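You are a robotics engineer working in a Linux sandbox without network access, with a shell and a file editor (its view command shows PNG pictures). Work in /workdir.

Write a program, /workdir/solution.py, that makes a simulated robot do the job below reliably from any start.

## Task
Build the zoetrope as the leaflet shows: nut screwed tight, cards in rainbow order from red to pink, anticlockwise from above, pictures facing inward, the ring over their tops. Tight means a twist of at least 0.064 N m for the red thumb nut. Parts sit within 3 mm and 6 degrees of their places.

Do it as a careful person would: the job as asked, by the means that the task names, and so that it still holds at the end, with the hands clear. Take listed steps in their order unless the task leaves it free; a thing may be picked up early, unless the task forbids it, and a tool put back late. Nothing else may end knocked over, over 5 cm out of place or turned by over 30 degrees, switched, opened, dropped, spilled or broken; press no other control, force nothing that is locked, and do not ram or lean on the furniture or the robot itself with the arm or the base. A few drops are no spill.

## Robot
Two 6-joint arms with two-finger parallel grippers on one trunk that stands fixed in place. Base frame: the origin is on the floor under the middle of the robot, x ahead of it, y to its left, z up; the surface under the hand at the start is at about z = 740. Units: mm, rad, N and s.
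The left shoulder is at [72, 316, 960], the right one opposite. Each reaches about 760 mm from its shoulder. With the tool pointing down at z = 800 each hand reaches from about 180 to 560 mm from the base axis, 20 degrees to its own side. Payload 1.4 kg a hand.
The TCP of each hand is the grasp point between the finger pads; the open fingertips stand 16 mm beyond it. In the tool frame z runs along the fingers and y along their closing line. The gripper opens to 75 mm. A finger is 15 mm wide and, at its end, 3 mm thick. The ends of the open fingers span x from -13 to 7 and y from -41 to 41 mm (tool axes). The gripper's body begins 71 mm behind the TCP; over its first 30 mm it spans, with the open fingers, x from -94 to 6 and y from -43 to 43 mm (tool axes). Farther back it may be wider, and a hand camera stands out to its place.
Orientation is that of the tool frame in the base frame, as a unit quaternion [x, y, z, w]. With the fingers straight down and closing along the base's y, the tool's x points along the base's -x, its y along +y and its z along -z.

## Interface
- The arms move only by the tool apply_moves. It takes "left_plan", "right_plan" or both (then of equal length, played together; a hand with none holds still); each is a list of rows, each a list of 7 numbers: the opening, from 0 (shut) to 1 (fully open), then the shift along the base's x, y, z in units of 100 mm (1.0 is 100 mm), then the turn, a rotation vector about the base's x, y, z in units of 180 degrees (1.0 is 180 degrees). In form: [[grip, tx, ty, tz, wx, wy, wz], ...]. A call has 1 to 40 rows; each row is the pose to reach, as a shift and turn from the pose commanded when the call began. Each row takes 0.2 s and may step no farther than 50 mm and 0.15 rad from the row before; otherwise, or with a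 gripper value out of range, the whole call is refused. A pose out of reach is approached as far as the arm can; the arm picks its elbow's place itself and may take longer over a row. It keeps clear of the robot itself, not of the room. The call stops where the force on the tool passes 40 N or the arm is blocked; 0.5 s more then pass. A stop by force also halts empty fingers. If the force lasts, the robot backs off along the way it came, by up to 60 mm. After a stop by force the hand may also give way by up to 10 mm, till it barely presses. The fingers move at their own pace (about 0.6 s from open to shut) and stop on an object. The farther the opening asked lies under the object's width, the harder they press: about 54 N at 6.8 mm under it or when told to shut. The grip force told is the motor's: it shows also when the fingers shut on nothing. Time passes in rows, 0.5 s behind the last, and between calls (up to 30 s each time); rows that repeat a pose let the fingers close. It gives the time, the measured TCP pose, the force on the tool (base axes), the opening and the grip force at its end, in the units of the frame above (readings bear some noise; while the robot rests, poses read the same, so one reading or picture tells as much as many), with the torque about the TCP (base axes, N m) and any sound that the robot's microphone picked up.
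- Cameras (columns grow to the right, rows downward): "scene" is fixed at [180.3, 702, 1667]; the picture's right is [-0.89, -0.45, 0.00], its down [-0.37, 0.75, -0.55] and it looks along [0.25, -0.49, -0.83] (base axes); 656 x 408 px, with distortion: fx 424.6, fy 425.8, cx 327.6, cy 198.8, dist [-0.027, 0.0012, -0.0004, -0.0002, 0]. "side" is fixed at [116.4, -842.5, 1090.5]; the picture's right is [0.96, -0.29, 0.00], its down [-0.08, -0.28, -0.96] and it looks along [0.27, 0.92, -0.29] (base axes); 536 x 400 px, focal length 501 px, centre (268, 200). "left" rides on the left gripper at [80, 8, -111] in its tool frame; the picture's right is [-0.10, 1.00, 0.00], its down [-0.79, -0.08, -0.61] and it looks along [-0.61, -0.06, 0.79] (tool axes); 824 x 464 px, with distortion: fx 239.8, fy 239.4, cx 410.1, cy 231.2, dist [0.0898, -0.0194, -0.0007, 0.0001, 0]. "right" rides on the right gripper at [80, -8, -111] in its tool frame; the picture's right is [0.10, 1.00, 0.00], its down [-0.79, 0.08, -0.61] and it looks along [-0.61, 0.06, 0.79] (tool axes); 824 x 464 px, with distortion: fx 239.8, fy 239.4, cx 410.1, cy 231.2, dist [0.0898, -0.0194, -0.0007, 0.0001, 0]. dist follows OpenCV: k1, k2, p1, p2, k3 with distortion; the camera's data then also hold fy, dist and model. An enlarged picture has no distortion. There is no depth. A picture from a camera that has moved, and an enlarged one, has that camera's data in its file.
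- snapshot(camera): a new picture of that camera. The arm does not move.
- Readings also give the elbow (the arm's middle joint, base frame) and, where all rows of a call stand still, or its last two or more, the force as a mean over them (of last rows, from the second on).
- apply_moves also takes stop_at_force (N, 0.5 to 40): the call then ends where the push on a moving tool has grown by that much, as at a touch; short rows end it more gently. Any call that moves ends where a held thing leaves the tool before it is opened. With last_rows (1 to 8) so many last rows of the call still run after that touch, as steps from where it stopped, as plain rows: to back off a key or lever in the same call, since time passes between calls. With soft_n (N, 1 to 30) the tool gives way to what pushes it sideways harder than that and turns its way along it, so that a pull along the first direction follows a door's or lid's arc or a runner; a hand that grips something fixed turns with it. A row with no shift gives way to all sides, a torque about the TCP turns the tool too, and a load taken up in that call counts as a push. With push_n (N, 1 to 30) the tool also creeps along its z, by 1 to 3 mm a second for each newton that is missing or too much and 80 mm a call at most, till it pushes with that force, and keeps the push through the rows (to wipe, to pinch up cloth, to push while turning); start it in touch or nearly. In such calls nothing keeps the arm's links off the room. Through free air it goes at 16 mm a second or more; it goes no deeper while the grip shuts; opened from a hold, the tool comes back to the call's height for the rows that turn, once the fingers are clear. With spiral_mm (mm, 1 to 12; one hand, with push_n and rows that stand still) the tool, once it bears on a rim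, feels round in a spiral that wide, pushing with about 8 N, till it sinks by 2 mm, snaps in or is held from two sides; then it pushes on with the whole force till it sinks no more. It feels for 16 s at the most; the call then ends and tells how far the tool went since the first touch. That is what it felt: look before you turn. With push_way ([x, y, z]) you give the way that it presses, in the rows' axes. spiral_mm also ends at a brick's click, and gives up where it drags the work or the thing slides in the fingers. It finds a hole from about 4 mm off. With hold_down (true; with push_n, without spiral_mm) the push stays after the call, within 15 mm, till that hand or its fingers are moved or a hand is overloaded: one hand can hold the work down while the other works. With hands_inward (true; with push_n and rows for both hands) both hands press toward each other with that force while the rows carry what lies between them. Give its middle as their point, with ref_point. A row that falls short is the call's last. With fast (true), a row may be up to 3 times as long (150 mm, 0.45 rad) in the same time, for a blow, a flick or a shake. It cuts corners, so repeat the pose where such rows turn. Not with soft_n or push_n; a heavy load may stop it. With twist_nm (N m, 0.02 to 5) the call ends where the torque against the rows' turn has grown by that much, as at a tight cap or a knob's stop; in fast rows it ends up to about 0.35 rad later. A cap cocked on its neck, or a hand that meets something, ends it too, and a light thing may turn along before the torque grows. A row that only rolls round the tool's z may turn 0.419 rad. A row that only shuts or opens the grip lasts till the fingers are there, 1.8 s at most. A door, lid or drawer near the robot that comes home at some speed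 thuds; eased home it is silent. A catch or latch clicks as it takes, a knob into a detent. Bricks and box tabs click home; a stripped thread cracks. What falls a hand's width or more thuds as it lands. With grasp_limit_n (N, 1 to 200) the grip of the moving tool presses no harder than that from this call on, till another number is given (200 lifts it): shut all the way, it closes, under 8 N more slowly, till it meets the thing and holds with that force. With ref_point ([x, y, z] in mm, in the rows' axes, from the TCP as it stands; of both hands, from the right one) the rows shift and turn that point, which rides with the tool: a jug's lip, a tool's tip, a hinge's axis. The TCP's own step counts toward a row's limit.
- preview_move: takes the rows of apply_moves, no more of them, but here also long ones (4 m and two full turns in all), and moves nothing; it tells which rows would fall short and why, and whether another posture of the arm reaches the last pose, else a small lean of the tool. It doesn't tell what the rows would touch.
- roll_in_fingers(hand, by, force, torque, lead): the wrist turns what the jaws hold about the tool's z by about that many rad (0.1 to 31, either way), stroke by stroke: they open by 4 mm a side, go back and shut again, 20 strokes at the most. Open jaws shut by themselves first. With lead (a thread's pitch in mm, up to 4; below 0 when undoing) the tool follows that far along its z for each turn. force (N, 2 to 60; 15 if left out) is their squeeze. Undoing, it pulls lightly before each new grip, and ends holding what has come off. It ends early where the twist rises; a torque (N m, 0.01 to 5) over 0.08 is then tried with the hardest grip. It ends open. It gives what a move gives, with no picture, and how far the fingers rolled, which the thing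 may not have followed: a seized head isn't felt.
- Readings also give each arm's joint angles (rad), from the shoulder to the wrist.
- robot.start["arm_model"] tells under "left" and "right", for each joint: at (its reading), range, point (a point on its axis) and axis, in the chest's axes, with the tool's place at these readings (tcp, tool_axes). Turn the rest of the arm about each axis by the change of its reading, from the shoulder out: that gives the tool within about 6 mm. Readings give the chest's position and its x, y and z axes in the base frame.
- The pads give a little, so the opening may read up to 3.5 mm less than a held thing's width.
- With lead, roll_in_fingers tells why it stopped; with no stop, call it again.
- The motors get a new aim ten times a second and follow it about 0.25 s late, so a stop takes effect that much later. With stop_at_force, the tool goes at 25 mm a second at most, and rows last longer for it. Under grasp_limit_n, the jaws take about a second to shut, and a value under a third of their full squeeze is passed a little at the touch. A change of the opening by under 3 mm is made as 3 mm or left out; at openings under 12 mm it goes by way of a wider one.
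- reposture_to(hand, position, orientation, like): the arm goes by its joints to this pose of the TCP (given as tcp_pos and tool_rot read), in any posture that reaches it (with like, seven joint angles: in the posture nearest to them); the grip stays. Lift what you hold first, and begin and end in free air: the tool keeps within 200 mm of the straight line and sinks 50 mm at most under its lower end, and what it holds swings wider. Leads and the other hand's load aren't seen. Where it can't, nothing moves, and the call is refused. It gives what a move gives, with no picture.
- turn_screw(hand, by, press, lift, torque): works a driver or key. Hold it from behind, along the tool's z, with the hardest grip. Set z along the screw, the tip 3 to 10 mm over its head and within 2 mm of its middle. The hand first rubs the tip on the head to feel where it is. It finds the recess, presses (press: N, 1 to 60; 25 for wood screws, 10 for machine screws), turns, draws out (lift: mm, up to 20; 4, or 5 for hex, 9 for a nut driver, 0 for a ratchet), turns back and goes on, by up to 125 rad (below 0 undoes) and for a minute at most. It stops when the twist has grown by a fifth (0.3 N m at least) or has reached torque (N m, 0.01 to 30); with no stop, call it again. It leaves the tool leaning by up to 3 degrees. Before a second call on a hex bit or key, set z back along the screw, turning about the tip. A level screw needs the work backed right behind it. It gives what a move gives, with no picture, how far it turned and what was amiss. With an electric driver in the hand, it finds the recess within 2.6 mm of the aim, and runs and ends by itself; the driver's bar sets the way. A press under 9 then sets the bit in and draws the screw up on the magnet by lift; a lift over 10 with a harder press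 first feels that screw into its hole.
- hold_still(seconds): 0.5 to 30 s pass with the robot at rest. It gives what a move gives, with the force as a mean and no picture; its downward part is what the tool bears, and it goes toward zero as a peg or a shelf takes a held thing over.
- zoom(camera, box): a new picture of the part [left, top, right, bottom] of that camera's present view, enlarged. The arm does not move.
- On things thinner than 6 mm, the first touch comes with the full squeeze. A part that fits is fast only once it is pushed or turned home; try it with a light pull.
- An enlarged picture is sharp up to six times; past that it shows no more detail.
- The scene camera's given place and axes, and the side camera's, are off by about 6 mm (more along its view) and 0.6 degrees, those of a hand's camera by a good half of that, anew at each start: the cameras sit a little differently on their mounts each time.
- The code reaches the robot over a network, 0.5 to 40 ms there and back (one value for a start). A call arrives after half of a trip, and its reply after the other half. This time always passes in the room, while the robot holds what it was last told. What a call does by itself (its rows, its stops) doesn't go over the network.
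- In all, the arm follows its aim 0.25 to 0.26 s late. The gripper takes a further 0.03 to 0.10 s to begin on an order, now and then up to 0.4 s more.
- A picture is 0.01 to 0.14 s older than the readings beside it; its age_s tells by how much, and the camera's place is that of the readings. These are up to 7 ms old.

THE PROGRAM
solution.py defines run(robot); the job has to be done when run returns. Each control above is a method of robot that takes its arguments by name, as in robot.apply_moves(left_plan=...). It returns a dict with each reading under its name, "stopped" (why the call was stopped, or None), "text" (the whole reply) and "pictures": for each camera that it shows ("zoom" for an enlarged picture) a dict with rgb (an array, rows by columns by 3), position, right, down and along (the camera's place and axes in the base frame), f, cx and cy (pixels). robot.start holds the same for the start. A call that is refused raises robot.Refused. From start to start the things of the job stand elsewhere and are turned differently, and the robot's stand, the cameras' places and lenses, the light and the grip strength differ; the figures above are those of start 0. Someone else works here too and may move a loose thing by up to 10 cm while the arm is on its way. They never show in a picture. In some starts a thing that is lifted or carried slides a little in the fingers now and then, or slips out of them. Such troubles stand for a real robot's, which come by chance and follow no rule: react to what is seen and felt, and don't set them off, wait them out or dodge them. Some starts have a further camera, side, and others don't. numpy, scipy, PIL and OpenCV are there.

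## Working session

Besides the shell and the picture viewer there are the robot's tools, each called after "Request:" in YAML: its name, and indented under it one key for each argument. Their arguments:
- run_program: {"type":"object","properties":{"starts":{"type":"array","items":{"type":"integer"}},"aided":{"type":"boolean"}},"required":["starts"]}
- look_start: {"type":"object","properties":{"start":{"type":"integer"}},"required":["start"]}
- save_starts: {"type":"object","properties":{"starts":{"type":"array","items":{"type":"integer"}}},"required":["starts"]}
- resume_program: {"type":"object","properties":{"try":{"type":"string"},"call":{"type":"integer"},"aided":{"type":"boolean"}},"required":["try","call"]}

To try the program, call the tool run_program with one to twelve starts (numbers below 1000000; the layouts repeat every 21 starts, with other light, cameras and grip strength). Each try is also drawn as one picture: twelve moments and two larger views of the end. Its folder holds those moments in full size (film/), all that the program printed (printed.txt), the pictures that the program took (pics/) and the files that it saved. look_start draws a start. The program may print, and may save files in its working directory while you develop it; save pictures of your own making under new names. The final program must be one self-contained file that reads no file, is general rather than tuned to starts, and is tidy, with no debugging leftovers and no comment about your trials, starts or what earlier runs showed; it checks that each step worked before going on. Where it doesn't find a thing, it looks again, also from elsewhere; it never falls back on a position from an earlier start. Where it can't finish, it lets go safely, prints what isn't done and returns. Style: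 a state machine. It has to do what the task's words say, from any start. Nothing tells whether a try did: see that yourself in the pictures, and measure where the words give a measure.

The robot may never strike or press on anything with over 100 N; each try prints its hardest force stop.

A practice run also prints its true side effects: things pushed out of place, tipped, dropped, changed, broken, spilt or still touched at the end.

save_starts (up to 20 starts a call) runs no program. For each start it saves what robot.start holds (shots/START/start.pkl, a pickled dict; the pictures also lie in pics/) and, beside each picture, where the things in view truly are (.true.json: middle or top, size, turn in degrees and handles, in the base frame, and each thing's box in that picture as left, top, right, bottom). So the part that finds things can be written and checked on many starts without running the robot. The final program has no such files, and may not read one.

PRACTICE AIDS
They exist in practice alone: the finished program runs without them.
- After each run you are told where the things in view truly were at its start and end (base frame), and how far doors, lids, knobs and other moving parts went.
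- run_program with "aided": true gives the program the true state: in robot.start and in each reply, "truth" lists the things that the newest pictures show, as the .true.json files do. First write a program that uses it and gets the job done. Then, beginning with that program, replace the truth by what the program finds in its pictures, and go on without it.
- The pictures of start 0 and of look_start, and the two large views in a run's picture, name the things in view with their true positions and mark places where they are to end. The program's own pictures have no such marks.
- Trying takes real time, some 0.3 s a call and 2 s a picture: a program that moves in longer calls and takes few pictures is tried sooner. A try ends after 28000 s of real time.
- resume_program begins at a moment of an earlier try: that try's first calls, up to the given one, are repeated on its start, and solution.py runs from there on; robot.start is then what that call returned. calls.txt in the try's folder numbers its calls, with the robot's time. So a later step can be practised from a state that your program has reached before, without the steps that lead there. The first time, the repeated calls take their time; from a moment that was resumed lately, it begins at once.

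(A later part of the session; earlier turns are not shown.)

```bash
cd /workdir; cat src/50_bench.py src/30_chart.py
```

```text
# ---------------------------------------------------------------- moving and looking among the things

# Views of the survey: bearing from the arm's base toward its own side, radius, height, tilt, roll.
SURVEY = {
    "left": [(28, 360, 1000, 5, 0), (12, 450, 930, 0, -90), (0, 450, 950, 10, 0), (0, 330, 1000, 0, 0),
             (-30, 400, 925, 0, 85), (-28, 450, 950, 10, 20), (-38, 330, 990, 0, 0), (-48, 430, 930, 0, -40),
             (-22, 440, 925, 0, -80)],
    "right": [(5, 330, 1000, 0, 0), (-5, 440, 925, 0, 85), (-12, 450, 950, 10, 0), (-32, 330, 990, 0, 0),
              (-42, 470, 950, 15, -10), (-48, 430, 930, 0, -40), (-22, 440, 925, 0, -80)],
}
WELL_SEEN = 0.5
# How loosely a card stands across its plane and within it (see fit_card).
IN_RACK, IN_SLOT = ((4, 0.04, 0.025), (3, 1.2, 0.008)), ((0.5, 0.03, 0.01), (0.5, 4, 0.005))
IN_FINGERS, REGRIPPED = ((0.4, 0.01, 0.003), (1.8, 3.5, 0.035)), ((0.4, 0.01, 0.003), (5, 3.5, 0.05))
# At this height over the table, a hand or its load clears whatever may have been put in its way.
CRUISING_HEIGHT = SPINDLE_TIP + 10


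class Bench:
    """The things on the table, ways for the hands among them, and looks at them."""

    def __init__(self, arms):
        self.arms, self.things, self.unseen, self.room = arms, [], [], None
        self.rim_to_slots = np.zeros(3)

    def named(self, name):
        return [thing for thing in self.things if thing.name == name]

    def nearest_arms(self, point):
        return sorted(self.arms, key=lambda arm: arm.distance(point))

    def holder(self, thing):
        return next((arm for arm in self.arms if arm.load in thing.group), None)

    def obstacles(self, skip=()):
        return np.vstack([np.zeros((1, 3))] + [thing.surface for thing in self.things
                                               if thing not in skip and not self.holder(thing)])

    def places(self, room, every=5):
        """Places on the table, every so many cells, that have this much of it all round them."""
        return GRID[::every, ::every][self.room[::every, ::every] > room] - 8 * UP

    # -- ways

    @staticmethod
    def gap(solids, pose, obstacles):
        """Least distance of solids that ride on a pose from the obstacles."""
        near = carry(inverse(pose), obstacles[np.linalg.norm(obstacles - pose[:3, 3], axis=1) < 280])
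        return min(solid.distance(near).min(initial=100.0) for solid in solids)

    @staticmethod
    def headroom(solids, pose):
        return min(carry(pose, solid.corners)[:, 2].min() for solid in solids) - TABLE

    def travel(self, arm, goal, grip=None):
        """Takes the hand and its load to a pose by the lowest way that is clear. The grip changes on the way down."""
        end = arm.solve(goal)
        if end is None:
            raise Trouble(f"the {arm.name} arm cannot reach its next pose")
        self.park(self.arms[1 - self.arms.index(arm)])
        grip, obstacles = arm.grip if grip is None else grip, self.obstacles()
        load = [Hull(carry(arm.hold, solid.corners)) for solid in arm.load.kind.solids] if arm.load else []
        before = hand_solids(round(arm.opening)) + load
        after = before if arm.load else hand_solids(round(grip))

        def room(solids, pose):
            return min(self.gap(solids, pose, obstacles), self.headroom(solids, pose) - 12)

        def slack(stations):
            poses, across = [arm.tool(joints) for joints in arm.through(stations, 14)], len(arm.through(stations[:2], 14))
            return min((room(before if row < across else after, pose)
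                        - min(18, *(gap + 0.15 * apart(pose[:3, 3], at) for at, gap in ends))
                        for row, pose in enumerate(poses)), default=0)

        ends, ways = [(pose[:3, 3], room(solids, pose) - 2) for solids, pose in ((before, arm.aimed), (after, goal))], []
        far = apart(arm.aimed[:3, 3], goal[:3, 3]) > 60
        heights = [pose[2, 3] + far * max(0, CRUISING_HEIGHT - self.headroom(before, pose)) for pose in (arm.aimed, goal)]
        for lift in (0, 25, 50, 80, 110, 140, 180, 220):
            stations = [arm.above(joints, max(height, min(heights) + lift))
                        for joints, height in zip((arm.aim, end), heights)] + [end]
            ways.append((slack(stations), stations))
            if ways[-1][0] >= 0:
                break
        least, stations = max(ways, key=lambda way: way[0])
        if least < -8:
            raise Trouble(f"the {arm.name} hand has no clear way")
        arm.parked, arm.way_out, low = False, None, far and self.headroom(after, goal) < 60
        if low or grip != arm.grip:
            arm.go_through(stations[:2])
            stations = stations[2:]
        if low:
            self.glance(arm, goal[:3, 3])
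        arm.go_through(stations, grip)

    def park(self, arm):
        if not arm.parked:
            arm.go_through([arm.above(arm.aim, 990), arm.within_reach(arm.polar(arm.side * 45 * DEG, 300, 990))])
            arm.parked, arm.way_out = True, None

    def view(self, arm, bearing, radius, z, tilt=0.0, roll=0.0):
        """A picture from high up, with the arm well short of its full stretch."""
        pose = arm.polar(bearing, np.clip(radius, 230, 470), z, tilt, roll)
        self.travel(arm, arm.tool(arm.within_reach(pose)), FULL_OPENING)
        return arm.snapshot()

    # -- the survey

    def survey(self, aside):
        """Calibrates the arms and finds the table and all things on it, with the views turned by an angle."""
        pictures = []
        for arm in self.arms:
            for bearing, radius, z, tilt, roll in SURVEY[arm.name]:
                pictures.append(self.view(arm, arm.side * bearing * DEG + aside, radius, z, tilt * DEG,
                                          arm.side * roll * DEG))
                if len(pictures) % 3 == 1 and not arm.camera_shift.any():
                    calibrate_fingers(arm, arm.close_up(carry(arm.pose, box_corners((-20, 8), (-62, 62), (-45, 28)))))
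        for picture in pictures:
            picture.locate()
        self.things = calibrate(self.arms, pictures)
        missing = [name for name, count in {**ROUND_PARTS, "rack": 2}.items() if len(self.named(name)) < count]
        if missing:
            raise Trouble("not found: " + ", ".join(missing))
        room = table_room(pictures, self.things)
        for rack in self.named("rack"):
            arm = self.nearest_arms(rack.place)[0]
            pictures.append(self.view(arm, arm.bearing(rack.place) + aside, arm.distance(rack.place) - 70, 930, 12 * DEG))
            for along in RACK_SLOTS:
                self.things.append(Thing("card", np.eye(4)))
                self.things[-1].join(rack, frame((along, 0, RACK_FLOOR)))
        name_cards(self.named("card"), pictures, self.things)
        self.room = room

    # -- looks

    def close_up(self, arm, thing, border=14.0):
        """An enlarged picture of a thing, without what the others hide."""
        if arm.load:
            arm.load.move_to(arm.pose @ arm.hold)
        middle = thing.surface.mean(0)
        spokes = thing.surface - middle
        spokes *= 1 + border / np.linalg.norm(spokes, axis=1, keepdims=True)
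        return arm.close_up(middle + spokes).screened_by(self.things, thing)

    def look(self, arm, thing, reach=8.0, least=0.38):
        """Corrects the pose of a thing, and of all that it stands with. Tells whether it was there.

        The farther it is from where it was expected, the more of its outline has to be met.
        """
        picture = self.close_up(arm, thing, reach + 6)
        depth = 0.8 if thing.name in ("rack", "nut") else 2.0
        spread = (reach, reach, depth, 0.005, 0.005, 0.03 if thing.name == "rack" else 1e-4)
        fit = Fit(picture, thing.resting, thing.kind.outlines, spread, reach)
        if thing.name == "turntable" and len(thing.group) > 1 and fit.share > 0.3:
            fit = self.fit_slots(picture, thing, fit)
        there = fit.share > least + min(0.12, 0.03 * apart(fit.pose[:3, 3], thing.place))
        if there:
            thing.move_to(fit.pose)
        return there

    def peek(self, arm, thing):
        """Corrects the pose of a thing that is mostly hidden by the load, by what shows of it."""
        fit = Fit(self.close_up(arm, thing), thing.pose, thing.kind.outlines, (2, 2, 0.3, 1e-3, 1e-3, 1e-4), 4)
        if fit.share > WELL_SEEN:
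            thing.move_to(fit.pose)
        elif fit.shown > 8:
            self.confirm(arm, thing)

    def fit_slots(self, picture, turntable, rim):
        """Refines the fit of the mounted turntable on its empty slots, or by what they told when last seen."""
        cards = [thing for thing in turntable.group if thing.colour]
        empty = [index for index in range(8)
                 if all(apart(carry(turntable.pose @ slot_pose(index), UP), card.place) > 20 for card in cards)]

        def brightness(yaw):
            middles = np.vstack([carry(slot_pose(index), np.outer(range(-22, 23, 4), (1, 0, 0))) for index in empty])
            colours, shown = picture.colours(carry(rim.pose @ upright(0, 0, 0, yaw), middles))
            return colours[shown].mean() if shown.sum() > 2 else np.inf

        for widest in ((5, 22) if cards else (22,)) if empty else ():
            guess = rim.pose @ upright(0, 0, 0, min(np.linspace(-widest, widest, 45) * DEG, key=brightness))
            slots = Fit(picture, guess, slot_outlines(empty), (1.5, 1.5, 1.5, 0.008, 0.008, 0.03), 2)
            if slots.share > 0.8 and slots.shown > 9:
                self.rim_to_slots = slots.pose[:3, 3] - rim.pose[:3, 3]
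                return slots
        rim.pose = shifted(rim.pose, self.rim_to_slots)
        return rim

    def standing_card(self, arm, card, across, within):
        """The pose in which a card is seen to stand, leaning either way in its slot, or None."""
        guesses = [level(card.pose) @ tipped(7 * UP, tip) for tip in (0, RACK_PLAY, -RACK_PLAY)]
        fit = fit_card(self.close_up(arm, card), card, guesses, across, within, 7 * UP)
        return fit.pose if fit.share > WELL_SEEN else None

    def look_at_load(self, arm, looseness=IN_FINGERS):
        """Measures how the load sits in the fingers. A card can only have slid and turned between them."""
        thing, picture = arm.load, self.close_up(arm, arm.load, 10.0)
        pivot = (thing.kind.floor + 6) * UP
        if thing.colour:
            plane = np.array([(1, 0, 1), (0, 1, 0), (1, 0, 1)])
            pinched = picture.tool @ frame(arm.hold[:3, 3] * plane[0], nearest_rotation(arm.hold[:3, :3] * plane))
            fit = fit_card(picture, thing, [pinched], *looseness, pivot)
        else:
            fit = Fit(picture, picture.tool @ arm.hold, thing.kind.outlines, (3, 3, 3, 0.02, 0.05, 1e-4), 5, 0.005,
                      pivot=pivot)
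        if fit.share < WELL_SEEN:
            raise Trouble(f"the {thing.label} does not sit well in the fingers")
        arm.hold = inverse(picture.tool) @ fit.pose

    # -- things that are not where they were

    def glance(self, arm, place):
        """Makes sure that no part has come to lie near a place unseen."""
        chart = Chart(arm.snapshot())
        for name in ROUND_PARTS:
            loose = [thing for thing in self.named(name) if thing is thing.group[0] and not self.holder(thing)]
            for spot, _ in chart.find(KINDS[name], 0.55) if loose else ():
                if apart(spot, place) < 220 and all(apart(spot, thing.place) > 18 + thing.kind.outer / 5
                                                    for thing in self.named(name)):
                    thing = min(loose, key=lambda thing: apart(thing.place, spot))
                    before = thing.place
                    if self.found_at(arm, thing, upright(*spot[:2])) and apart(before, thing.place) > 10:
                        raise Trouble(f"the {thing.label} has been moved")

    def found_at(self, arm, thing, pose):
        before = thing.pose
        thing.move_to(pose)
        if self.look(arm, thing, 12.0, WELL_SEEN):
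            return True
        thing.move_to(before)
        return False

    def find_in(self, picture, thing):
        """Seeks a thing in a wide picture. Tells whether it was found."""
        height, yaw = thing.resting[2, 3], heading(thing.pose[:3, 0])
        chart = Chart(picture, height - TABLE)
        if thing.name == "rack":
            guesses = [upright(*rack.place, yaw + wrap(heading(rack.pose[:3, 0]) - yaw, math.pi))
                       for rack in find_racks([chart], self.named("stand")[0])]
        else:
            guesses = [upright(*place[:2], height, yaw)
                       for place, _ in chart.find(thing.kind, 0.2) + chart.find(thing.kind, 0.3, False)]
        twins = [other for other in self.named(thing.name) if other is not thing]
        return any(self.found_at(picture.arm, thing, guess)
                   for guess in [thing.resting] + sorted(guesses, key=lambda pose: apart(pose[:3, 3], thing.place))
                   if all(apart(guess[:3, 3], twin.place) > 20 or twin in thing.group for twin in twins))

    def free_arm(self, point):
        return next(arm for arm in self.nearest_arms(point) if not arm.load)

    def find_again(self, thing):
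        """Looks for a thing from ever other places."""
        arm = self.free_arm(thing.place)
        for bearing, short, z in ((0, 90, 960), (14, 140, 980), (-14, 140, 980), (0, 0, 960), (35, 90, 980),
                                  (-35, 90, 980)):
            radius = arm.distance(thing.place) - short
            if self.find_in(self.view(arm, arm.bearing(thing.place) + bearing * DEG, radius, z, 12 * DEG), thing):
                return
        raise Trouble(f"the {thing.label} is not to be seen")

    def confirm(self, arm, thing):
        """Looks at a thing. If it is not there, it is noted as unseen and the step is given up."""
        if not self.look(arm, thing):
            self.unseen.append(thing)
            raise Trouble(f"the {thing.label} is not where it was")

    def sight(self, arm, thing):
        """Confirms a thing, or a card and what it stands in. Returns the pose in which it is seen."""
        self.confirm(arm, next(base for base in thing.group if base.name in ("rack", "turntable")) if thing.colour else thing)
        pose = self.standing_card(arm, thing, *IN_RACK) if thing.colour else thing.pose
        if pose is None:
            raise Trouble(f"the {thing.label} is not in its slot")
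        return pose
# ---------------------------------------------------------------- finding things by colour

CELL = 3.0
GRID = np.stack(np.broadcast_arrays(np.arange(240, 830, CELL)[:, None], np.arange(-560, 800, CELL), TABLE + 8), -1)
# From logarithms of red, green and blue to a tone: red over green, green over blue, brightness.
TO_TONE = np.array([[1, -1, 0], [0, 1, -1], [1 / 3, 1 / 3, 1 / 3]]).T
# Tones of the materials against the table's: lower and upper bounds.
MATERIALS = {
    "table": ((-0.05, -0.09, -0.8), (0.06, 0.09, 0.5)),
    "wood": ((0.14, 0.10, -0.8), (0.42, 0.48, 0.6)),
    "brass": ((0.04, 0.42, -1.6), (0.42, 2.5, 0.6)),
    "red": ((0.55, -0.6, -1.6), (2.5, 0.2, 0.5)),
    "white": ((-0.2, -0.36, -0.6), (-0.05, -0.13, 0.9)),
    "black": ((-0.25, -0.55, -3.0), (0.02, -0.12, -0.65)),
}


def table_tone(tones, start):
    """The commonest tone near a first guess."""
    centre = np.array(start[:2])
    for width in (0.15, 0.1, 0.06, 0.04, 0.03):
        weights = np.exp(-0.5 * ((tones[:, :2] - centre) ** 2).sum(1) / width ** 2) + 1e-12
        centre = weights @ tones[:, :2] / weights.sum()
    return np.r_[centre, np.percentile(tones[weights >= 0.5 * weights.max(), 2], 60)]


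def is_made_of(material, tones):
    low, high = MATERIALS[material]
    return ((tones > low) & (tones < high)).all(-1)


def annulus(inner, outer):
    span = np.arange(-math.ceil(outer / CELL), math.ceil(outer / CELL) + 1) * CELL
    radii = np.hypot(span[:, None], span)
    return ((radii >= inner) & (radii <= outer)).astype(np.float32)


def peaks(score, least, spacing):
    """Places and heights of the highest separate peaks."""
    score, found = score.copy(), []
    while score.max() > least and len(found) < 6:
        place = GRID[np.unravel_index(score.argmax(), score.shape)]
        distances = np.linalg.norm(GRID - place, axis=-1)
        top = (distances < spacing / 2) & (score > 0.92 * score.max())
        found.append((GRID[top].mean(0), float(score.max())))
        score[distances < spacing] = 0
    return found


class Chart:
    """A picture laid flat on the table, sorted by material."""

    def __init__(self, picture, height=0.0):
        colours, self.shown = picture.colours(GRID + height * UP)
        self.tones = colours @ TO_TONE
        middle = self.shown & (GRID[..., 0] > 320) & (GRID[..., 0] < 640)
        rays = picture.pose[:3, 3] - GRID
        self.steepness = (rays[..., 2] / np.linalg.norm(rays, axis=-1)) ** 4
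        if middle.sum() > 300:
            picture.arm.table_tone = table_tone(self.tones[middle][::3], picture.arm.table_tone)
        self.tones -= picture.arm.table_tone

    def share(self, material, kernel):
        """The material's share under a kernel, and how much of the kernel is in view."""
        kernel = kernel / kernel.sum()
        matter = (is_made_of(material, self.tones) & self.shown).astype(np.float32)
        total, seen = (cv2.filter2D(m, -1, kernel, borderType=cv2.BORDER_CONSTANT)
                       for m in (matter, self.shown.astype(np.float32)))
        return total / np.maximum(seen, 0.05), seen

    def find(self, kind, least, bare=True):
        """Where a round thing lies, on the bare table or among others."""
        material, inner, outer = kind.material, kind.inner, kind.outer
        inside, seen = self.share(material, annulus(inner, outer))
        around, around_seen = self.share("table", annulus(outer + 12, outer + 24))
        beyond = self.share(material, annulus(outer + 2, outer + 14))[0]
        score = (inside - beyond) * (np.clip(around / 0.6, 0, 1) ** 2 if bare else 1)
        score *= np.clip(seen / 0.7, 0, 1) * np.clip(around_seen / 0.5, 0, 1)
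        return peaks(score, least, max(24.0, 1.5 * outer))


def table_room(pictures, things):
    """For each cell, how far it is from the table's edge and from whatever else is on it but the things."""
    charts = [Chart(picture, -8.0) for picture in pictures]
    weights = [chart.shown * chart.steepness for chart in charts]
    bare = sum(w * is_made_of("table", chart.tones) for w, chart in zip(weights, charts)) > 0.4 * sum(weights) + 1e-3
    bare = cv2.morphologyEx(bare.astype(np.uint8), cv2.MORPH_OPEN, np.ones((5, 5), np.uint8))
    _, labels, sizes, _ = cv2.connectedComponentsWithStats(bare)
    main = np.argwhere((sizes[:, cv2.CC_STAT_AREA] > 1500)[labels] & (bare > 0))
    top = cv2.fillConvexPoly(np.zeros_like(bare), cv2.convexHull(main[:, ::-1].astype(np.int32)), 1)
    for thing in things:
        local = np.abs(carry(inverse(thing.pose), GRID)[..., :2])
        if thing.name == "rack":
            bare |= (local < np.array(RACK_SIZE[:2]) / 2 + 45).all(-1)
        else:
            bare |= np.linalg.norm(local, axis=-1) < thing.kind.outer + 25
    usable = cv2.morphologyEx(bare, cv2.MORPH_CLOSE, np.ones((9, 9), np.uint8)) & top
    return cv2.distanceTransform(np.pad(usable, 1), cv2.DIST_L2, 5)[1:-1, 1:-1] * CELL


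# ---------------------------------------------------------------- telling the cards apart

# The cards in rainbow order, with their tones against white.
RAINBOW = {"red": (1.1, 0.13), "orange": (0.64, 1.07), "yellow": (0.21, 1.3), "green": (-0.59, 0.68),
           "teal": (-0.87, 0.0), "blue": (-0.3, -0.55), "purple": (0.5, -0.75), "pink": (0.5, -0.2)}
WHITE = np.array([-0.1, -0.22])
FACE = box_corners(np.arange(-15, 16, 3), (0,), np.arange(21, 80, 2))


def read_face(card, pictures, things):
    """A card's tone, and a number that is above zero if its picture faces its y."""
    readings, weights = [np.zeros(3)], [1e-9]
    for picture in pictures:
        colours, shown = picture.screened_by(things, card).colours(carry(card.pose, FACE))
        if shown.mean() > 0.9:
            eye = carry(inverse(card.pose), picture.pose[:3, 3]) - FACE.mean(0)
            tones = (colours[shown] @ TO_TONE - picture.arm.table_tone)[:, :2] - WHITE
            strength = np.linalg.norm(tones, axis=1)
            pictured = np.median(strength) < 0.55 * np.percentile(strength, 96)
            side = np.sign(eye[1]) * (1 if pictured else -1)
            readings.append(np.r_[tones[strength >= np.percentile(strength, 93)].mean(0), side])
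            weights.append((1e5 * abs(eye[1]) / np.linalg.norm(eye) ** 3) ** 3)
    reading = np.average(readings, 0, weights)
    return reading[:2], reading[2]


def name_cards(cards, pictures, things):
    """Gives each card its colour and turns its frame to its picture."""
    tones, sides = zip(*(read_face(card, pictures, things) for card in cards))
    misses = np.linalg.norm(np.array(tones)[:, None] - np.array(list(RAINBOW.values())), axis=-1)
    for index, choice in zip(*linear_sum_assignment(misses ** 2)):
        card, colour = cards[index], list(RAINBOW)[choice]
        if misses[index, choice] > 0.6 * np.linalg.norm(RAINBOW[colour]) or abs(sides[index]) < 0.3:
            raise Trouble(f"the {colour} card is not clearly seen")
        card.colour, card.label = colour, colour + " card"
        card.pose = card.pose @ upright(0, 0, 0, 0 if sides[index] > 0 else math.pi)


def card_change(colour):
    """How the colour changes from a card to the pale things behind it."""
    change = np.linalg.solve(TO_TONE.T, np.r_[np.array([0.1, 0.15]) - RAINBOW[colour], 0])
    return 1.2 * change / np.linalg.norm(change)


# ---------------------------------------------------------------- a card seen edge on

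# What it counts against a choice of corners that one is left out or is not the first one met; their noise.
LEFT_OUT, NOT_FIRST, CORNER_NOISE = 9.0, 3.0, 0.07 * DEG


def colour_steps(picture, pixels, change, least, width):
    """The sharp changes of colour in a strip along pixels half a pixel apart: first the strong ones, in their order."""
    across = (pixels[-1] - pixels[0])[::-1] * (1, -1) / math.dist(pixels[-1], pixels[0])
    strip = picture.sample(pixels[:, None] + np.outer(range(-width, width + 1, 2), across))
    profiles = np.log((strip[:, :-2] + strip[:, 1:-1] + strip[:, 2:]) / 3 + 25)
    sharp = (profiles[10:-6] - profiles[6:-10]) / 2 - (profiles[16:] - profiles[:-16]) / 8
    strength = np.sqrt(np.clip(sharp @ change, 0, None) * np.linalg.norm(sharp, axis=-1)).max(1)
    distances = np.abs(np.arange(len(strength))[:, None] - np.arange(len(strength)))
    tops = np.flatnonzero((strength >= (strength * (distances < 8)).max(1)) & (strength > max(least, 0.2 * strength.max())))
    strong = (0.99 if change is LIGHTER else 0.25) * strength.max()
    weights = [np.clip(strength - 0.6 * strength[top], 0, None) * (distances[top] < 4)
               for top in sorted(tops, key=lambda top: strength[top] < strong)[:4]]
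    return [weight @ pixels[8:-8] / weight.sum() for weight in weights]


def card_corners(picture, in_camera, change):
    """Sightings of where the narrow side of a card may begin, may bend into the top, and where the top may end."""
    side, half, top = math.copysign(1, inverse(in_camera)[0, 3]), CARD_SIZE[0] / 2, CARD_SIZE[2]
    runs = [([(half, 50), (half, 0), (half, -34)], change, 0.018, 4),
            ([(half, top - 22), (half, top), (half - 14, top)], LIGHTER, 0.007, 2),
            ([(16 - half, top), (-half, top), (-18 - half, top)], change, 0.018, 6)]
    for run, *edge in runs:
        points = np.array([(side * x, 0, z) for x, z in run])
        start, corner, end = picture.pixels(carry(in_camera, points))
        pixels = np.vstack([np.linspace(a, b, max(12, int(2 * math.dist(a, b))), endpoint=False)
                            for a, b in ((start, corner), (corner, end))])
        targets = colour_steps(picture, pixels, *edge) if picture.shows(carry(in_camera, points[1:2]), None)[0] else []
        yield [Sighting(picture, points[1:2], target[None], (end - start)[None] / math.dist(start, end))
               for target in targets]


def card_step(picture, pose, change, covariance):
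    """The card's small motion in its plane, by the likeliest choice of corners."""
    in_camera, noise = inverse(picture.pose) @ pose, (CORNER_NOISE * picture.focal[0]) ** 2 * np.eye(3)
    options = [[(0.0, np.zeros(6), LEFT_OUT)]
               + [(*sighting.linearised(in_camera), NOT_FIRST * (rank > 0)) for rank, sighting in enumerate(sightings)]
               for sightings in card_corners(picture, in_camera, change)]

    def judged(choice):
        misses, jacobian, costs = (np.vstack(part) for part in zip(*choice))
        pulls = np.linalg.solve(jacobian @ covariance @ jacobian.T + noise, misses)
        return costs.sum() + 10 * math.log(1 + (misses * pulls).sum() / 9), -covariance @ jacobian.T @ pulls[:, 0]

    return min(map(judged, itertools.product(*options)), key=lambda verdict: verdict[0])[1]


def fit_card(picture, card, guesses, across, within, pivot):
    """The best fit of a card by its long edges and its corners.

    `across` is the spread of its shift across its plane and of its lean and turn, `within`
    that of its shift along its width and height and of its turn in its plane.
    """
    change, spread = card_change(card.colour), (1e-3, across[0], 1e-3, across[1], 1e-5, across[2])
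    in_plane, best = np.linalg.inv(firmness((within[0], 1e-3, within[1], 1e-5, within[2], 1e-5), pivot)), None
    for guess in guesses:
        pose = Fit(picture, guess, card_outlines(change), spread, 5, 0.005, pivot=pivot).pose
        pose = pose @ nudge(card_step(picture, pose, change, in_plane))
        fit = Fit(picture, pose, card_outlines(change), spread, 2, 0.005, pivot=pivot)
        if best is None or fit.share > best.share + 0.15:
            best = fit
        if best.share > 0.75:
            break
    return best
```

```bash
cd /workdir; cat src/55_hands.py
```

```text
# ---------------------------------------------------------------- taking, setting down and dragging

ALL_TILTS = (0, 10, 20, 30, 38, 44, 52, 60)
SWIVELS = (0, 20, -20, 40, -40, 60, -60, 80, -80, 100, -100)
# Radius and height of the far edge by which a part is dragged, the part's weight, and the table's friction.
DRAG_EDGES = {"collar": (10.4, 11.7, 0.4), "nut": (13.0, 13.5, 0.2), "turntable": (15.6, 39.6, 3.5)}
FRICTION = 0.35
# For pushing a rack: the opening, and how far the TCP is from the rack's middle line and over the table.
PUSH_SPAN, PUSH_BEHIND, PUSH_HEIGHT = 66, RACK_SIZE[1] / 2 + 15.5, 22.0


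def pinch(point, facing, tilt):
    """The tool pose whose pads close on an upright line, with the fingertips down at a point of it."""
    rotation = tool_axes(facing, tilt)
    middle = rotation @ (PAD_X, 0, TIP - 6)
    lowest = (box_corners((-7.1, 5.5), (0,), (TIP,)) @ rotation.T)[:, 2].min()
    return frame(point - np.array([middle[0], middle[1], lowest]), rotation)


def pinches(arm, thing, pose, tilts):
    """Tool poses that take a thing standing at a pose, the plainest first."""
    point, bearing = carry(pose, thing.kind.floor * UP), arm.bearing(pose[:3, 3])
    if thing.colour:
        return [pinch(point, heading(pose[:3, 0]) + back, tilt * DEG) for tilt in tilts for back in (0, math.pi)]
    options = [(bearing + swivel * DEG, tilt * DEG) for tilt, swivel in
               sorted(itertools.product(tilts, SWIVELS), key=lambda option: option[0] + abs(option[1]) / 5)]
    if thing.name == "ring":
        return [pinch(carry(upright(*point, facing), (-5.5, side * 69, 0)), facing, tilt)
                for facing, tilt in options for side in (-1, 1)]
    return [pinch(point, facing, tilt) for facing, tilt in options]


def backed(tool, thing):
    """A tool pose round a thing, drawn back along the fingers until they are well over it."""
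    return tool @ frame(-max(28.0, thing.kind.height - thing.kind.floor + 16) / -tool[2, 2] * UP)


def span(thing):
    """The opening with which the fingers go round a thing."""
    return thing.kind.width + 18


def grips(arm, thing):
    return max(1.2, thing.kind.width - 5) < arm.opening < thing.kind.width + 3


class Grasp:
    """A way for an arm to take a thing. `hold` is the thing's pose in the tool.

    A card that is too far for an upright hand is tipped toward the arm by `lean`. Beyond
    the play in its slot the rack rocks with it, and the card then sticks in the slot.
    """

    def __init__(self, arm, thing, hold, lean=0.0):
        self.arm, self.thing, self.hold, self.lean = arm, thing, hold, lean
        self.opening = span(thing) + 24 * math.tan(lean)

    def stations(self, pose):
        """The tool's poses over a thing that stands at a pose, round it, shut on it, and lifted with it."""
        toward, play = np.sign(carry(inverse(pose), self.arm.base)[1]), min(self.lean, RACK_PLAY)
        held = (level(pose) @ tipped((0, toward * RACK_SIZE[1] / 2, -RACK_FLOOR), toward * (play - self.lean))
                @ tipped(7 * UP, -toward * play))
        shut, middle = held @ inverse(self.hold), (self.thing.kind.floor + 10) * UP
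        round_it = shifted(shut, carry(pose, middle) - carry(held, middle))
        return backed(round_it, self.thing), round_it, shut, shifted(shut, 25 * held[:3, 2])

    @property
    def slipped(self):
        """Whether the thing has slid or turned far from this hold."""
        step = difference(*(hold @ frame((self.thing.kind.floor + 6) * UP) for hold in (self.hold, self.arm.hold)))
        return np.linalg.norm(step[:3]) > 10 or np.linalg.norm(step[3:]) > 12 * DEG

    def hauling(self, goal):
        """The tool's poses as it draws what the thing stands on to a pose, and takes the lean out on the way."""
        handle, base = self.thing, self.thing.group[0]
        shares = np.linspace(0, 1, 10 + int(apart(base.place, goal[:3, 3]) / 4))
        return [raised(Grasp(self.arm, handle, self.hold, (1 - share) * self.lean).stations(
            blend(base.pose, goal, share) @ inverse(base.pose) @ handle.pose)[2], 2) for share in shares]


class Hands(Bench):
    """What the hands do with the things."""

    # -- choosing

    def workable(self, arm, poses, opening, obstacles):
        """Whether the hand reaches these poses and is clear of everything. An empty hand plans with more to spare."""
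        reach, roll, headroom, gap = (2, 1 * DEG, -3, 1) if arm.load else (9, 6 * DEG, 2, 5)
        solids, joints = hand_solids(round(opening)), None
        if any(self.headroom(solids, pose) < headroom for pose in poses):
            return False
        for pose in poses:
            outward = (pose[:3, 3] - arm.base) * (1, 1, 0) / arm.distance(pose[:3, 3])
            joints = arm.solve(shifted(pose, reach * outward), joints)
            if joints is None or abs(joints[5]) > arm.limits[5, 1] - roll:
                return False
        return all(self.gap(solids, pose, obstacles) > gap for pose in poses)

    def grasps(self, arm, thing, pose, tilts, obstacles, leans=(0,)):
        """The workable ways to take a thing that stands at a pose, each with the least lean that it needs."""
        if arm.distance(pose[:3, 3]) < 740 + thing.kind.inner:
            for tool in pinches(arm, thing, pose, tilts):
                for lean in leans:
                    grasp = Grasp(arm, thing, inverse(tool) @ pose, lean * DEG)
                    if self.workable(arm, grasp.stations(pose), grasp.opening, obstacles):
                        yield grasp
                        break

    def setting(self, arm, thing, hold, place, lift, obstacles):
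        """A pose at a place in which the arm can set a thing down from a height, or None."""
        facing = heading(-inverse(hold)[:3, 0])
        for swivel in SWIVELS:
            pose = upright(*place, arm.bearing(place) + swivel * DEG - facing)
            tool = pose @ inverse(hold)
            if self.workable(arm, (raised(tool, lift), tool), span(thing), obstacles):
                return pose
        return None

    def distinct_grasps(self, arms, thing, pose, tilts, obstacles):
        """Of the grasps that hold a round thing alike, the plainest."""
        for arm in arms:
            known = []
            for grasp in self.grasps(arm, thing, pose, tilts, obstacles):
                key = np.r_[grasp.hold[:3, 2], grasp.hold[1, 3] / 100]
                if all(np.linalg.norm(key - other) > 0.05 for other in known):
                    known.append(key)
                    yield grasp

    def reaching(self, grasps, place, lift, obstacles):
        """The first of the grasps with which the thing can be set down at a place, or None."""
        return next((grasp for grasp in grasps
                     if self.setting(grasp.arm, grasp.thing, grasp.hold, place, lift, obstacles) is not None), None)

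    @staticmethod
    def elbow_room(thing, place, obstacles):
        """How far a round thing at a place is from the obstacles."""
        return np.linalg.norm(obstacles[:, :2] - place[:2], axis=1).min() - thing.kind.outer

    # -- taking and setting down

    def close_on(self, grasp, squeeze=200):
        """Goes to a thing, looks until it is right over it and shuts the fingers on it. Returns the pose that would lift it."""
        arm, thing = grasp.arm, grasp.thing
        self.travel(arm, grasp.stations(thing.pose)[0], grasp.opening + 8)
        for _ in range(3):
            arm.way_out, round_it, shut, lifted = grasp.stations(self.sight(arm, thing))
            miss = apart(arm.pose[:3, 3], arm.way_out[:3, 3])
            arm.grip = grasp.opening + 8 * (miss > 5)
            arm.steer(arm.way_out)
            if miss < 5:
                break
        arm.steer(round_it)
        if arm.held_up > 6:
            raise Trouble(f"the fingers came down on something at the {thing.label}")
        arm.settle(round_it)
        if math.dist(round_it[:3, 3], shut[:3, 3]) > 1:
            arm.steer(shut, 4.0)
            arm.set_grip(0, grasp_limit_n=15)
        arm.set_grip(0, grasp_limit_n=squeeze)
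        self.check_width(arm, thing)
        return lifted

    @staticmethod
    def check_width(arm, thing):
        if not grips(arm, thing):
            raise Trouble(f"the {thing.label} is not between the fingers")

    def pick(self, grasp):
        arm, thing = grasp.arm, grasp.thing
        arm.way_out = self.close_on(grasp)
        thing.leave()
        arm.load, arm.hold = thing, grasp.hold
        if not thing.colour:
            arm.hold = inverse(arm.pose) @ upright(*thing.place, heading(-arm.pose[:3, 0]))
            arm.hold[1, 3] = grasp.hold[1, 3]
        arm.steer(arm.way_out, 4.0)
        self.check_width(arm, thing)
        if not thing.colour:
            self.look_at_load(arm)

    @staticmethod
    def release(arm):
        """Opens the fingers and draws them back."""
        thing, arm.load = arm.load, None
        thing.move_to(level(arm.pose @ arm.hold))
        arm.way_out = backed(arm.pose, thing)
        arm.set_grip(span(thing) - 4)
        arm.back_out()

    def set_down(self, arm, place):
        """Stands the load on the table and keeps hold of it."""
        thing = arm.load
        pose = self.setting(arm, thing, arm.hold, place, 20, self.obstacles())
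        if pose is None:
            raise Trouble(f"the {thing.label} cannot be set down")
        self.travel(arm, raised(pose, 20) @ inverse(arm.hold))
        with contextlib.suppress(Trouble):
            self.look_at_load(arm)
        arm.way_out = arm.aimed
        arm.steer(raised(pose, -2) @ inverse(arm.hold), 5.0)

    def put(self, arm, place):
        thing = arm.load
        self.set_down(arm, place)
        self.release(arm)
        thing.move_to(thing.resting)
        if not thing.colour:
            self.confirm(arm, thing)

    def regrip(self, grasp, place):
        """Stands a held card on the table between the loosened fingers, and takes it as was meant."""
        arm = grasp.arm
        self.set_down(arm, place)
        for _ in range(2):
            tool = level(arm.pose @ arm.hold, TABLE) @ inverse(grasp.hold)
            arm.set_grip(8)
            arm.steer(tool, 4.0)
            arm.set_grip(0)
            arm.hold, arm.way_out = grasp.hold, raised(tool, 20)
            with contextlib.suppress(Trouble):
                self.look_at_load(arm, REGRIPPED)
        arm.back_out()

    # -- dragging

    def hook(self, arm, thing, shift, obstacles):
        """The tool's pose, from the thing's place, for dragging it with a finger's back on its far edge, or None."""
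        radius, height, _ = DRAG_EDGES[thing.name]
        edge = thing.resting[:3, 3] - radius * shift / np.linalg.norm(shift) + height * UP
        shares = np.linspace(0, 1, 2 + int(np.linalg.norm(shift) / 15))
        if all(self.elbow_room(thing, thing.place + share * shift, obstacles) > 6 for share in shares[1:]):
            for tilt, roll in itertools.product((50, 55, 60), (90, -90)):
                rotation = tool_axes(heading(-shift), tilt * DEG, roll * DEG)
                tool = frame(edge - rotation @ (-3.5, -4.4 * np.sign(rotation[2, 1]), TIP - 9), rotation)
                poses = [shifted(tool, share * shift) for share in shares]
                if self.workable(arm, poses + [raised(poses[0], 22), raised(poses[-1], 22)], 4, obstacles):
                    return shifted(tool, -thing.resting[:3, 3])
        return None

    def drag(self, arm, thing, hook, shift):
        """Draws a thing over the table toward the arm."""
        self.travel(arm, raised(shifted(hook, thing.place), 22), 0)
        self.confirm(arm, thing)
        tool, arm.way_out = shifted(hook, thing.place), arm.aimed
        arm.steer(raised(tool, 3))
        arm.settle(raised(tool, 1.5))
        path = arm.following(shifted(tool, share * shift) for share in np.linspace(0, 1, 2 + int(np.linalg.norm(shift) / 4)))
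        weight, ramp = DRAG_EDGES[thing.name][2], np.linspace(0.25, 1, 4)
        press = 1.5 + 0.6 * weight
        force = FRICTION * (weight + press) * shift / np.linalg.norm(shift) - press * UP
        arm.way_out = raised(shifted(tool, shift), 22)
        arm.play([arm.pressing(path[0], share * force) for share in ramp] + [arm.pressing(j, force) for j in path]
                 + [arm.pressing(path[-1], share * force) for share in ramp[::-1]] + path[-1:])
        arm.back_out()
        thing.move_to(shifted(thing.pose, shift))
        if not self.look(arm, thing, 12.0):
            self.find_again(thing)

    # -- hauling and pushing

    def can_haul(self, grasp, goal, obstacles):
        poses = grasp.hauling(goal)
        return self.workable(grasp.arm, poses[::-4] + [backed(poses[-1], grasp.thing)], span(grasp.thing), obstacles)

    def haul(self, grasp, goal):
        """Slides a rack or the stand to a pose by something that stands on it."""
        arm, handle = grasp.arm, grasp.thing
        self.close_on(grasp)
        poses = grasp.hauling(goal)
        try:
            arm.play(arm.following(poses))
            arm.steer(poses[-1], 2.0)
        finally:
            handle.move_to(level(arm.pose @ grasp.hold, handle.place[2]))
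            arm.way_out = backed(arm.pose, handle)
        arm.set_grip(span(handle))
        arm.back_out()

    @staticmethod
    def push_poses(pose, home, tilt):
        """The tool's poses as its open fingertips come down behind a rack, push it toward a place and leave it."""
        shift = carry(inverse(pose), home) * (0, 1, 0)
        way = np.sign(shift[1])
        touch, back = np.array([0, -way * PUSH_BEHIND, PUSH_HEIGHT]), np.array([0, -way * 8, 0])
        places = [touch + back + 30 * UP, touch + back, touch + shift, touch + shift + back + 30 * UP]
        return [pose @ frame(place, tool_axes(way * math.pi / 2, tilt)) for place in places]

    def push_tilt(self, arm, pose, home, obstacles):
        """The tilt with which the hand can push a rack from a pose toward a place, or None."""
        for tilt in np.array([20, 30, 37, 10]) * DEG:
            poses = self.push_poses(pose, home, tilt)
            if self.workable(arm, poses + [blend(*poses[1:3], 0.5)], PUSH_SPAN, obstacles):
                return tilt
        return None

    def push(self, arm, rack, home, tilt):
        self.travel(arm, self.push_poses(rack.pose, home, tilt)[0], PUSH_SPAN)
        self.confirm(arm, rack)
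        arm.way_out, start, end, clear = self.push_poses(rack.pose, home, tilt)
        arm.steer(arm.way_out)
        arm.steer(start)
        if arm.held_up > 6:
            raise Trouble("the fingers came down on something at the rack")
        arm.move(end, 5.0)
        rack.move_to(shifted(rack.pose, (end - start)[:3, 3] + (clear - end)[:3, 3] * (1, 1, 0)))
        arm.way_out = clear
        arm.back_out()
        self.confirm(arm, rack)
```

```bash
cd /workdir; cat src/58_workshop.py
```

```text
# ---------------------------------------------------------------- the stack, and bringing parts to it

# Heights over the table at which the parts come to rest on the spindle, in the order of their mounting.
SPINDLE_SEATS = (40.0, 52.0, 92.0, 104.5)
TURNTABLE_SEAT, UPPER_COLLAR_SEAT, NUT_SEAT = SPINDLE_SEATS[1:]
CARD_TOP = TURNTABLE_SEAT + DISC_TOP - SLOT_DEPTH + CARD_SIZE[2]
RING_SEAT = 128.7
MOUNTING_TILTS = {"collar": (0, 10, 20, 30), "turntable": (20, 30), "nut": (0,), "ring": (0, 10)}
CARD_TILTS, PULLING_LEANS, HAULING_LEANS = (0, 12, 24), (0, 3), range(0, 40, 4)
DRUM = lathe((72, 70), (72, CARD_TOP))
# How far from its place a rack may be left.
RACK_LEEWAY = 36
CARD_ORDER = ("blue", "teal", "green", "yellow", "purple", "pink", "red", "orange")
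CARD_DIP = 8 * DEG
# How far from its base an arm can mount a part, and draw a card, at best.
MOUNTING_REACH, CARD_REACH = {"collar": 650, "turntable": 650, "nut": 445, "ring": 535}, 585
# How far from an arm's base the stack may stand for it to put the cards in.
SERVING_REACH = 470


def card_tool(mouth, hold, along, across, height, dip):
    """The tool pose that has a card's corner on the camera's side at a place in a slot, and lowest by `dip`."""
    corner = math.copysign(CARD_SIZE[0] / 2, hold[0, 0])
    place = (corner - math.copysign(1, corner) * along, across, height)
    return mouth @ frame(place, turn((0, math.copysign(dip, corner), 0))) @ frame((-corner, 0, 0)) @ inverse(hold)


class Workshop(Hands):
    """Knows what has been built, and gets each further part into a hand that can mount it."""

    site, first_slot = None, 0

    def part(self, name):
        return self.named(name)[0]

    @property
    def stack(self):
        return self.part("stand").group if self.room is not None else []

    @property
    def anchor(self):
        """The part of the stack that is best seen."""
        if not self.waiting_cards():
            return self.part("nut")
        return self.part("turntable" if self.part("turntable") in self.stack else "stand")

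    def axis(self, height):
        """The point of the spindle at a height over the table."""
        return carry(self.part("stand").pose, height * UP)

    def loose(self, *names):
        """The parts of these kinds that are still to be mounted: one in hand first, then the nearest."""
        return sorted((thing for thing in self.things if thing.name in names and thing not in self.stack),
                      key=lambda thing: (not self.holder(thing), apart(thing.place, self.axis(0))))

    def waiting_cards(self):
        return sorted(self.loose("card"), key=lambda card: CARD_ORDER.index(card.colour))

    def look_at_stack(self, arm):
        self.confirm(arm, self.anchor)

    # -- the round parts

    def choose_site(self):
        """A place for the stand that both arms reach and that few things are near."""
        left, right = self.arms
        racks = np.vstack([rack.surface + (left.base - rack.place) * max(0, 1 - reach / left.distance(rack.place))
                           for rack in self.named("rack") for reach in (510, 999)])
        parts = self.loose(*MOUNTING_TILTS)

        def cost(place):
            room = np.linalg.norm(racks[:, :2] - place[:2], axis=1).min()
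            gaps = [apart(place, thing.place) - thing.kind.outer for thing in parts]
            return (3 * max(0, left.distance(place) - 420) + 50 * max(0, left.distance(place) - MOUNTING_REACH["nut"] + 10)
                    + 2 * max(0, right.distance(place) - 500) + 10 * max(0, 105 - room) + max(0, 150 - room)
                    + sum(60 * (gap < 80) + 25 * (gap < 120) for gap in gaps) + 0.2 * left.distance(place))

        self.site = min((place for place in self.places(70, 2) if 370 < place[0] < 530 and -40 < place[1] < 220), key=cost)

    def outlook(self, thing):
        """Obstacles round a part at the time when it is mounted, those apart from the stack, and the stack's place."""
        stand, beside = self.part("stand"), self.obstacles([thing, *self.stack])
        middle = self.site if self.off_site() else stand.place
        shapes = [stand.kind.surface]
        if thing.name != "turntable" and not (len(self.stack) == 1 and thing is self.loose("collar")[0]):
            shapes.append(KINDS["turntable"].surface + TURNTABLE_SEAT * UP)
        if thing.name == "ring":
            shapes.append(DRUM)
        return np.vstack([beside, np.vstack(shapes) + middle]), beside, middle

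    def off_site(self):
        """Whether the stand is away from its site and can still be carried there."""
        return len(self.stack) <= 2 and (self.site is None or apart(self.part("stand").place, self.site) > 12)

    def mounting(self, thing, pose):
        """A grasp that mounts a part which lies at a pose, or None."""
        around, beside, middle = self.outlook(thing)
        if self.elbow_room(thing, pose[:3, 3], around) < 10:
            return None
        seat, lift = (RING_SEAT, 29) if thing.name == "ring" else (UPPER_COLLAR_SEAT, 36)
        arms = [arm for arm in self.nearest_arms(pose[:3, 3]) if arm.distance(middle) < MOUNTING_REACH[thing.name]]
        grasps = self.distinct_grasps(arms, thing, pose, MOUNTING_TILTS[thing.name], around)
        return self.reaching(grasps, middle + seat * UP, lift, beside)

    def prepare(self, thing):
        """Brings a part to where it can be taken for mounting, and returns the grasp for that."""
        for _ in range(5):
            grasp = self.mounting(thing, thing.resting)
            if grasp:
                return grasp
            self.bring(thing)
        raise Trouble(f"the {thing.label} cannot be made ready")

    def fetch(self, thing):
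        """Gets a part into a hand for mounting, and returns that arm."""
        self.set_aside(thing)
        if not self.holder(thing):
            self.pick(self.prepare(thing))
        return self.holder(thing)

    def takings(self, thing, pose):
        """All ways to take a part that lies at a pose."""
        return self.distinct_grasps(self.nearest_arms(pose[:3, 3]), thing, pose, ALL_TILTS, self.obstacles(thing.group))

    def free_places(self, thing, obstacles):
        """Places where a part can lie, the nearest first."""
        return sorted((place for place in self.places(max(CARD_SIZE[2] if thing.colour else thing.kind.outer, 30) + 5)
                       if self.elbow_room(thing, place, obstacles) > 25), key=lambda place: apart(place, thing.place))

    def bring(self, thing):
        """Carries a part to a place from which it can be mounted, else nearer to one."""
        grasps, around = list(self.takings(thing, thing.resting)), self.obstacles([thing])
        if not grasps:
            return self.draw_near(thing)
        places = [place for place in self.free_places(thing, np.vstack([around, self.outlook(thing)[0]]))
                  if apart(place, thing.place) > 15]

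        def suits(place):
            outward = (place - self.nearest_arms(place)[0].base) * (0.03, 0.03, 0)
            return self.mounting(thing, frame(place + outward)) and self.mounting(thing, frame(place))

        def remoteness(place):
            return max(arm.distance(place) for arm in self.arms)

        halfway = sorted((place for place in places if remoteness(place) < remoteness(thing.place) - 30), key=remoteness)
        for place in itertools.chain(filter(suits, places), halfway):
            grasp = self.reaching(grasps, place, 20, around)
            if grasp:
                self.pick(grasp)
                return self.put(grasp.arm, place)
        raise Trouble(f"there is no better place for the {thing.label}")

    def draw_near(self, thing):
        """Drags a part by the shortest way to where a hand can take it."""
        arm, around = self.nearest_arms(thing.place)[0], self.obstacles([thing])
        for length, aside in itertools.product(range(30, 150, 15) if thing.name in DRAG_EDGES else (), (0, 20, -20, 40, -40)):
            shift = turn((0, 0, arm.bearing(thing.place) + aside * DEG)) @ (-length, 0, 0)
            hook = self.hook(arm, thing, shift, around)
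            if hook is not None and any(self.takings(thing, shifted(thing.resting, 0.7 * shift))):
                return self.drag(arm, thing, hook, shift)
        raise Trouble(f"the {thing.label} is out of reach")

    def room_for_load(self, arm, *holds):
        """The nearest free place at which a hand can set its load down with each of these holds."""
        around = self.obstacles()
        for place in self.free_places(arm.load, around):
            if all(self.setting(arm, arm.load, hold, place, 20, around) is not None for hold in holds):
                return place
        raise Trouble(f"there is no room to set the {arm.load.label} down")

    def set_aside(self, keep=None):
        """Sets down whatever a hand holds but `keep`."""
        for arm in self.arms:
            if arm.load and arm.load is not keep:
                self.put(arm, self.room_for_load(arm, arm.hold))

    # -- the cards

    def slot_of(self, card):
        """The mouth of the slot that a card belongs in, in the turntable's frame."""
        return slot_pose(self.first_slot + list(RAINBOW).index(card.colour))

    def mouth(self, card, spin=0.0):
        """The same in the room, with the turntable turned on by an angle."""
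        return self.part("turntable").pose @ upright(0, 0, 0, spin) @ self.slot_of(card)

    def card_grasps(self, card):
        """The ways to draw a card out of its slot, the upright ones first."""
        return sorted(self.grasps(self.nearest_arms(card.place)[0], card, level(card.pose), CARD_TILTS,
                                  self.obstacles([card]), (0,) if card in self.stack else PULLING_LEANS),
                      key=lambda grasp: grasp.lean)

    def serving(self, grasps, spin=0.0):
        """The first of the grasps that brings its card into its slot, or None."""
        beside = self.obstacles(self.stack)
        for grasp in grasps:
            mouth = self.mouth(grasp.thing, spin)
            poses = [card_tool(mouth, grasp.hold, 2.5, across, 20, CARD_DIP) for across in (-25, 0)]
            home = card_tool(mouth, grasp.hold, 0, 0, -SLOT_DEPTH, 0)
            if self.workable(grasp.arm, poses + [home, home @ frame(-20 * UP)], 14, beside):
                return grasp
        return None

    def served_in_a_row(self, choices, spin):
        """How many of the next cards, each with its choice of grasps, go in with the turntable turned by an angle."""
        return len(list(itertools.takewhile(lambda grasps: self.serving(grasps, spin), choices)))

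    # -- racks that are too far

    def rack_goals(self, arm, rack, home):
        """Poses in which a rack's cards can be drawn and from which it can be pushed home, the nearest first."""
        cards = [card for card in self.waiting_cards() if card in rack.group]
        now, later = self.obstacles(rack.group), np.vstack([self.obstacles([rack] + self.named("card")), DRUM + self.axis(0)])
        toward = np.sign(carry(inverse(home), arm.base)[1])
        outward = (rack.place - arm.base) * (8, 8, 0) / arm.distance(rack.place)
        options = itertools.product(range(-40, 41, 10), range(-24, 200, 6), (0, 7, -7, 14, -14, 21, -21))
        for along, across, yaw in sorted(options, key=lambda o: o[0] ** 2 / 50 + abs(o[1]) + abs(o[2])):
            goal = home @ upright(0, 0, 0, yaw * DEG) @ frame((along, toward * across, 0))
            poses = [shifted(goal, outward) @ inverse(rack.pose) @ card.pose for card in cards]
            if (all(arm.distance(pose[:3, 3]) < CARD_REACH for pose in poses)
                    and all(self.gap(rack.kind.solids, blend(rack.pose, goal, share), now) > 8
                            for share in np.linspace(1, 0.2, 5))
                    and all(any(self.grasps(arm, card, pose, CARD_TILTS, now if card is cards[0] else later,
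                                            PULLING_LEANS[-1:])) for card, pose in zip(cards, poses))
                    and (math.hypot(along, across) < RACK_LEEWAY - 3
                         or self.push_tilt(arm, goal, home[:3, 3], later) is not None)):
                yield goal

    def draw_rack(self, rack, home):
        """Hauls a rack by the card that has to lean least, to where all its cards can be drawn. Tells whether it could."""
        arm, around = self.nearest_arms(rack.place)[0], self.obstacles(rack.group)
        handles = sorted((grasp for card in rack.group[1:]
                          for grasp in self.grasps(arm, card, card.pose, CARD_TILTS, around, HAULING_LEANS)),
                         key=lambda grasp: grasp.lean + apart(grasp.thing.place, rack.place) / 1000)
        for goal in self.rack_goals(arm, rack, home) if handles else ():
            for grasp in handles:
                if self.can_haul(grasp, goal, around):
                    self.haul(grasp, goal)
                    self.confirm(arm, rack)
                    return True
        return False

    def make_room(self, rack):
        """Hauls the stack away from a rack, by the turntable's hub."""
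        stand, turntable, arm = self.part("stand"), self.part("turntable"), self.nearest_arms(rack.place)[0]
        around = self.obstacles([thing for thing in self.stack if not thing.colour])
        grasps = list(self.grasps(arm, turntable, turntable.resting, (0, 10), around))
        places = [place for place in self.places(70, 2) if arm.distance(place) < SERVING_REACH
                  and apart(place, stand.place) < 120 and apart(place, rack.place) > apart(stand.place, rack.place) + 15
                  and all(self.elbow_room(turntable, place + share * (stand.place - place), around) > 50 - 60 * share
                          for share in (0, 0.3, 0.6))]
        for place, grasp in itertools.product(sorted(places, key=lambda place: -apart(place, rack.place)), grasps):
            goal = upright(*place, heading(stand.pose[:3, 0]))
            if self.can_haul(grasp, goal, around):
                self.haul(grasp, goal)
                return self.look_at_stack(arm)
        raise Trouble("a rack cannot be brought within reach")
```

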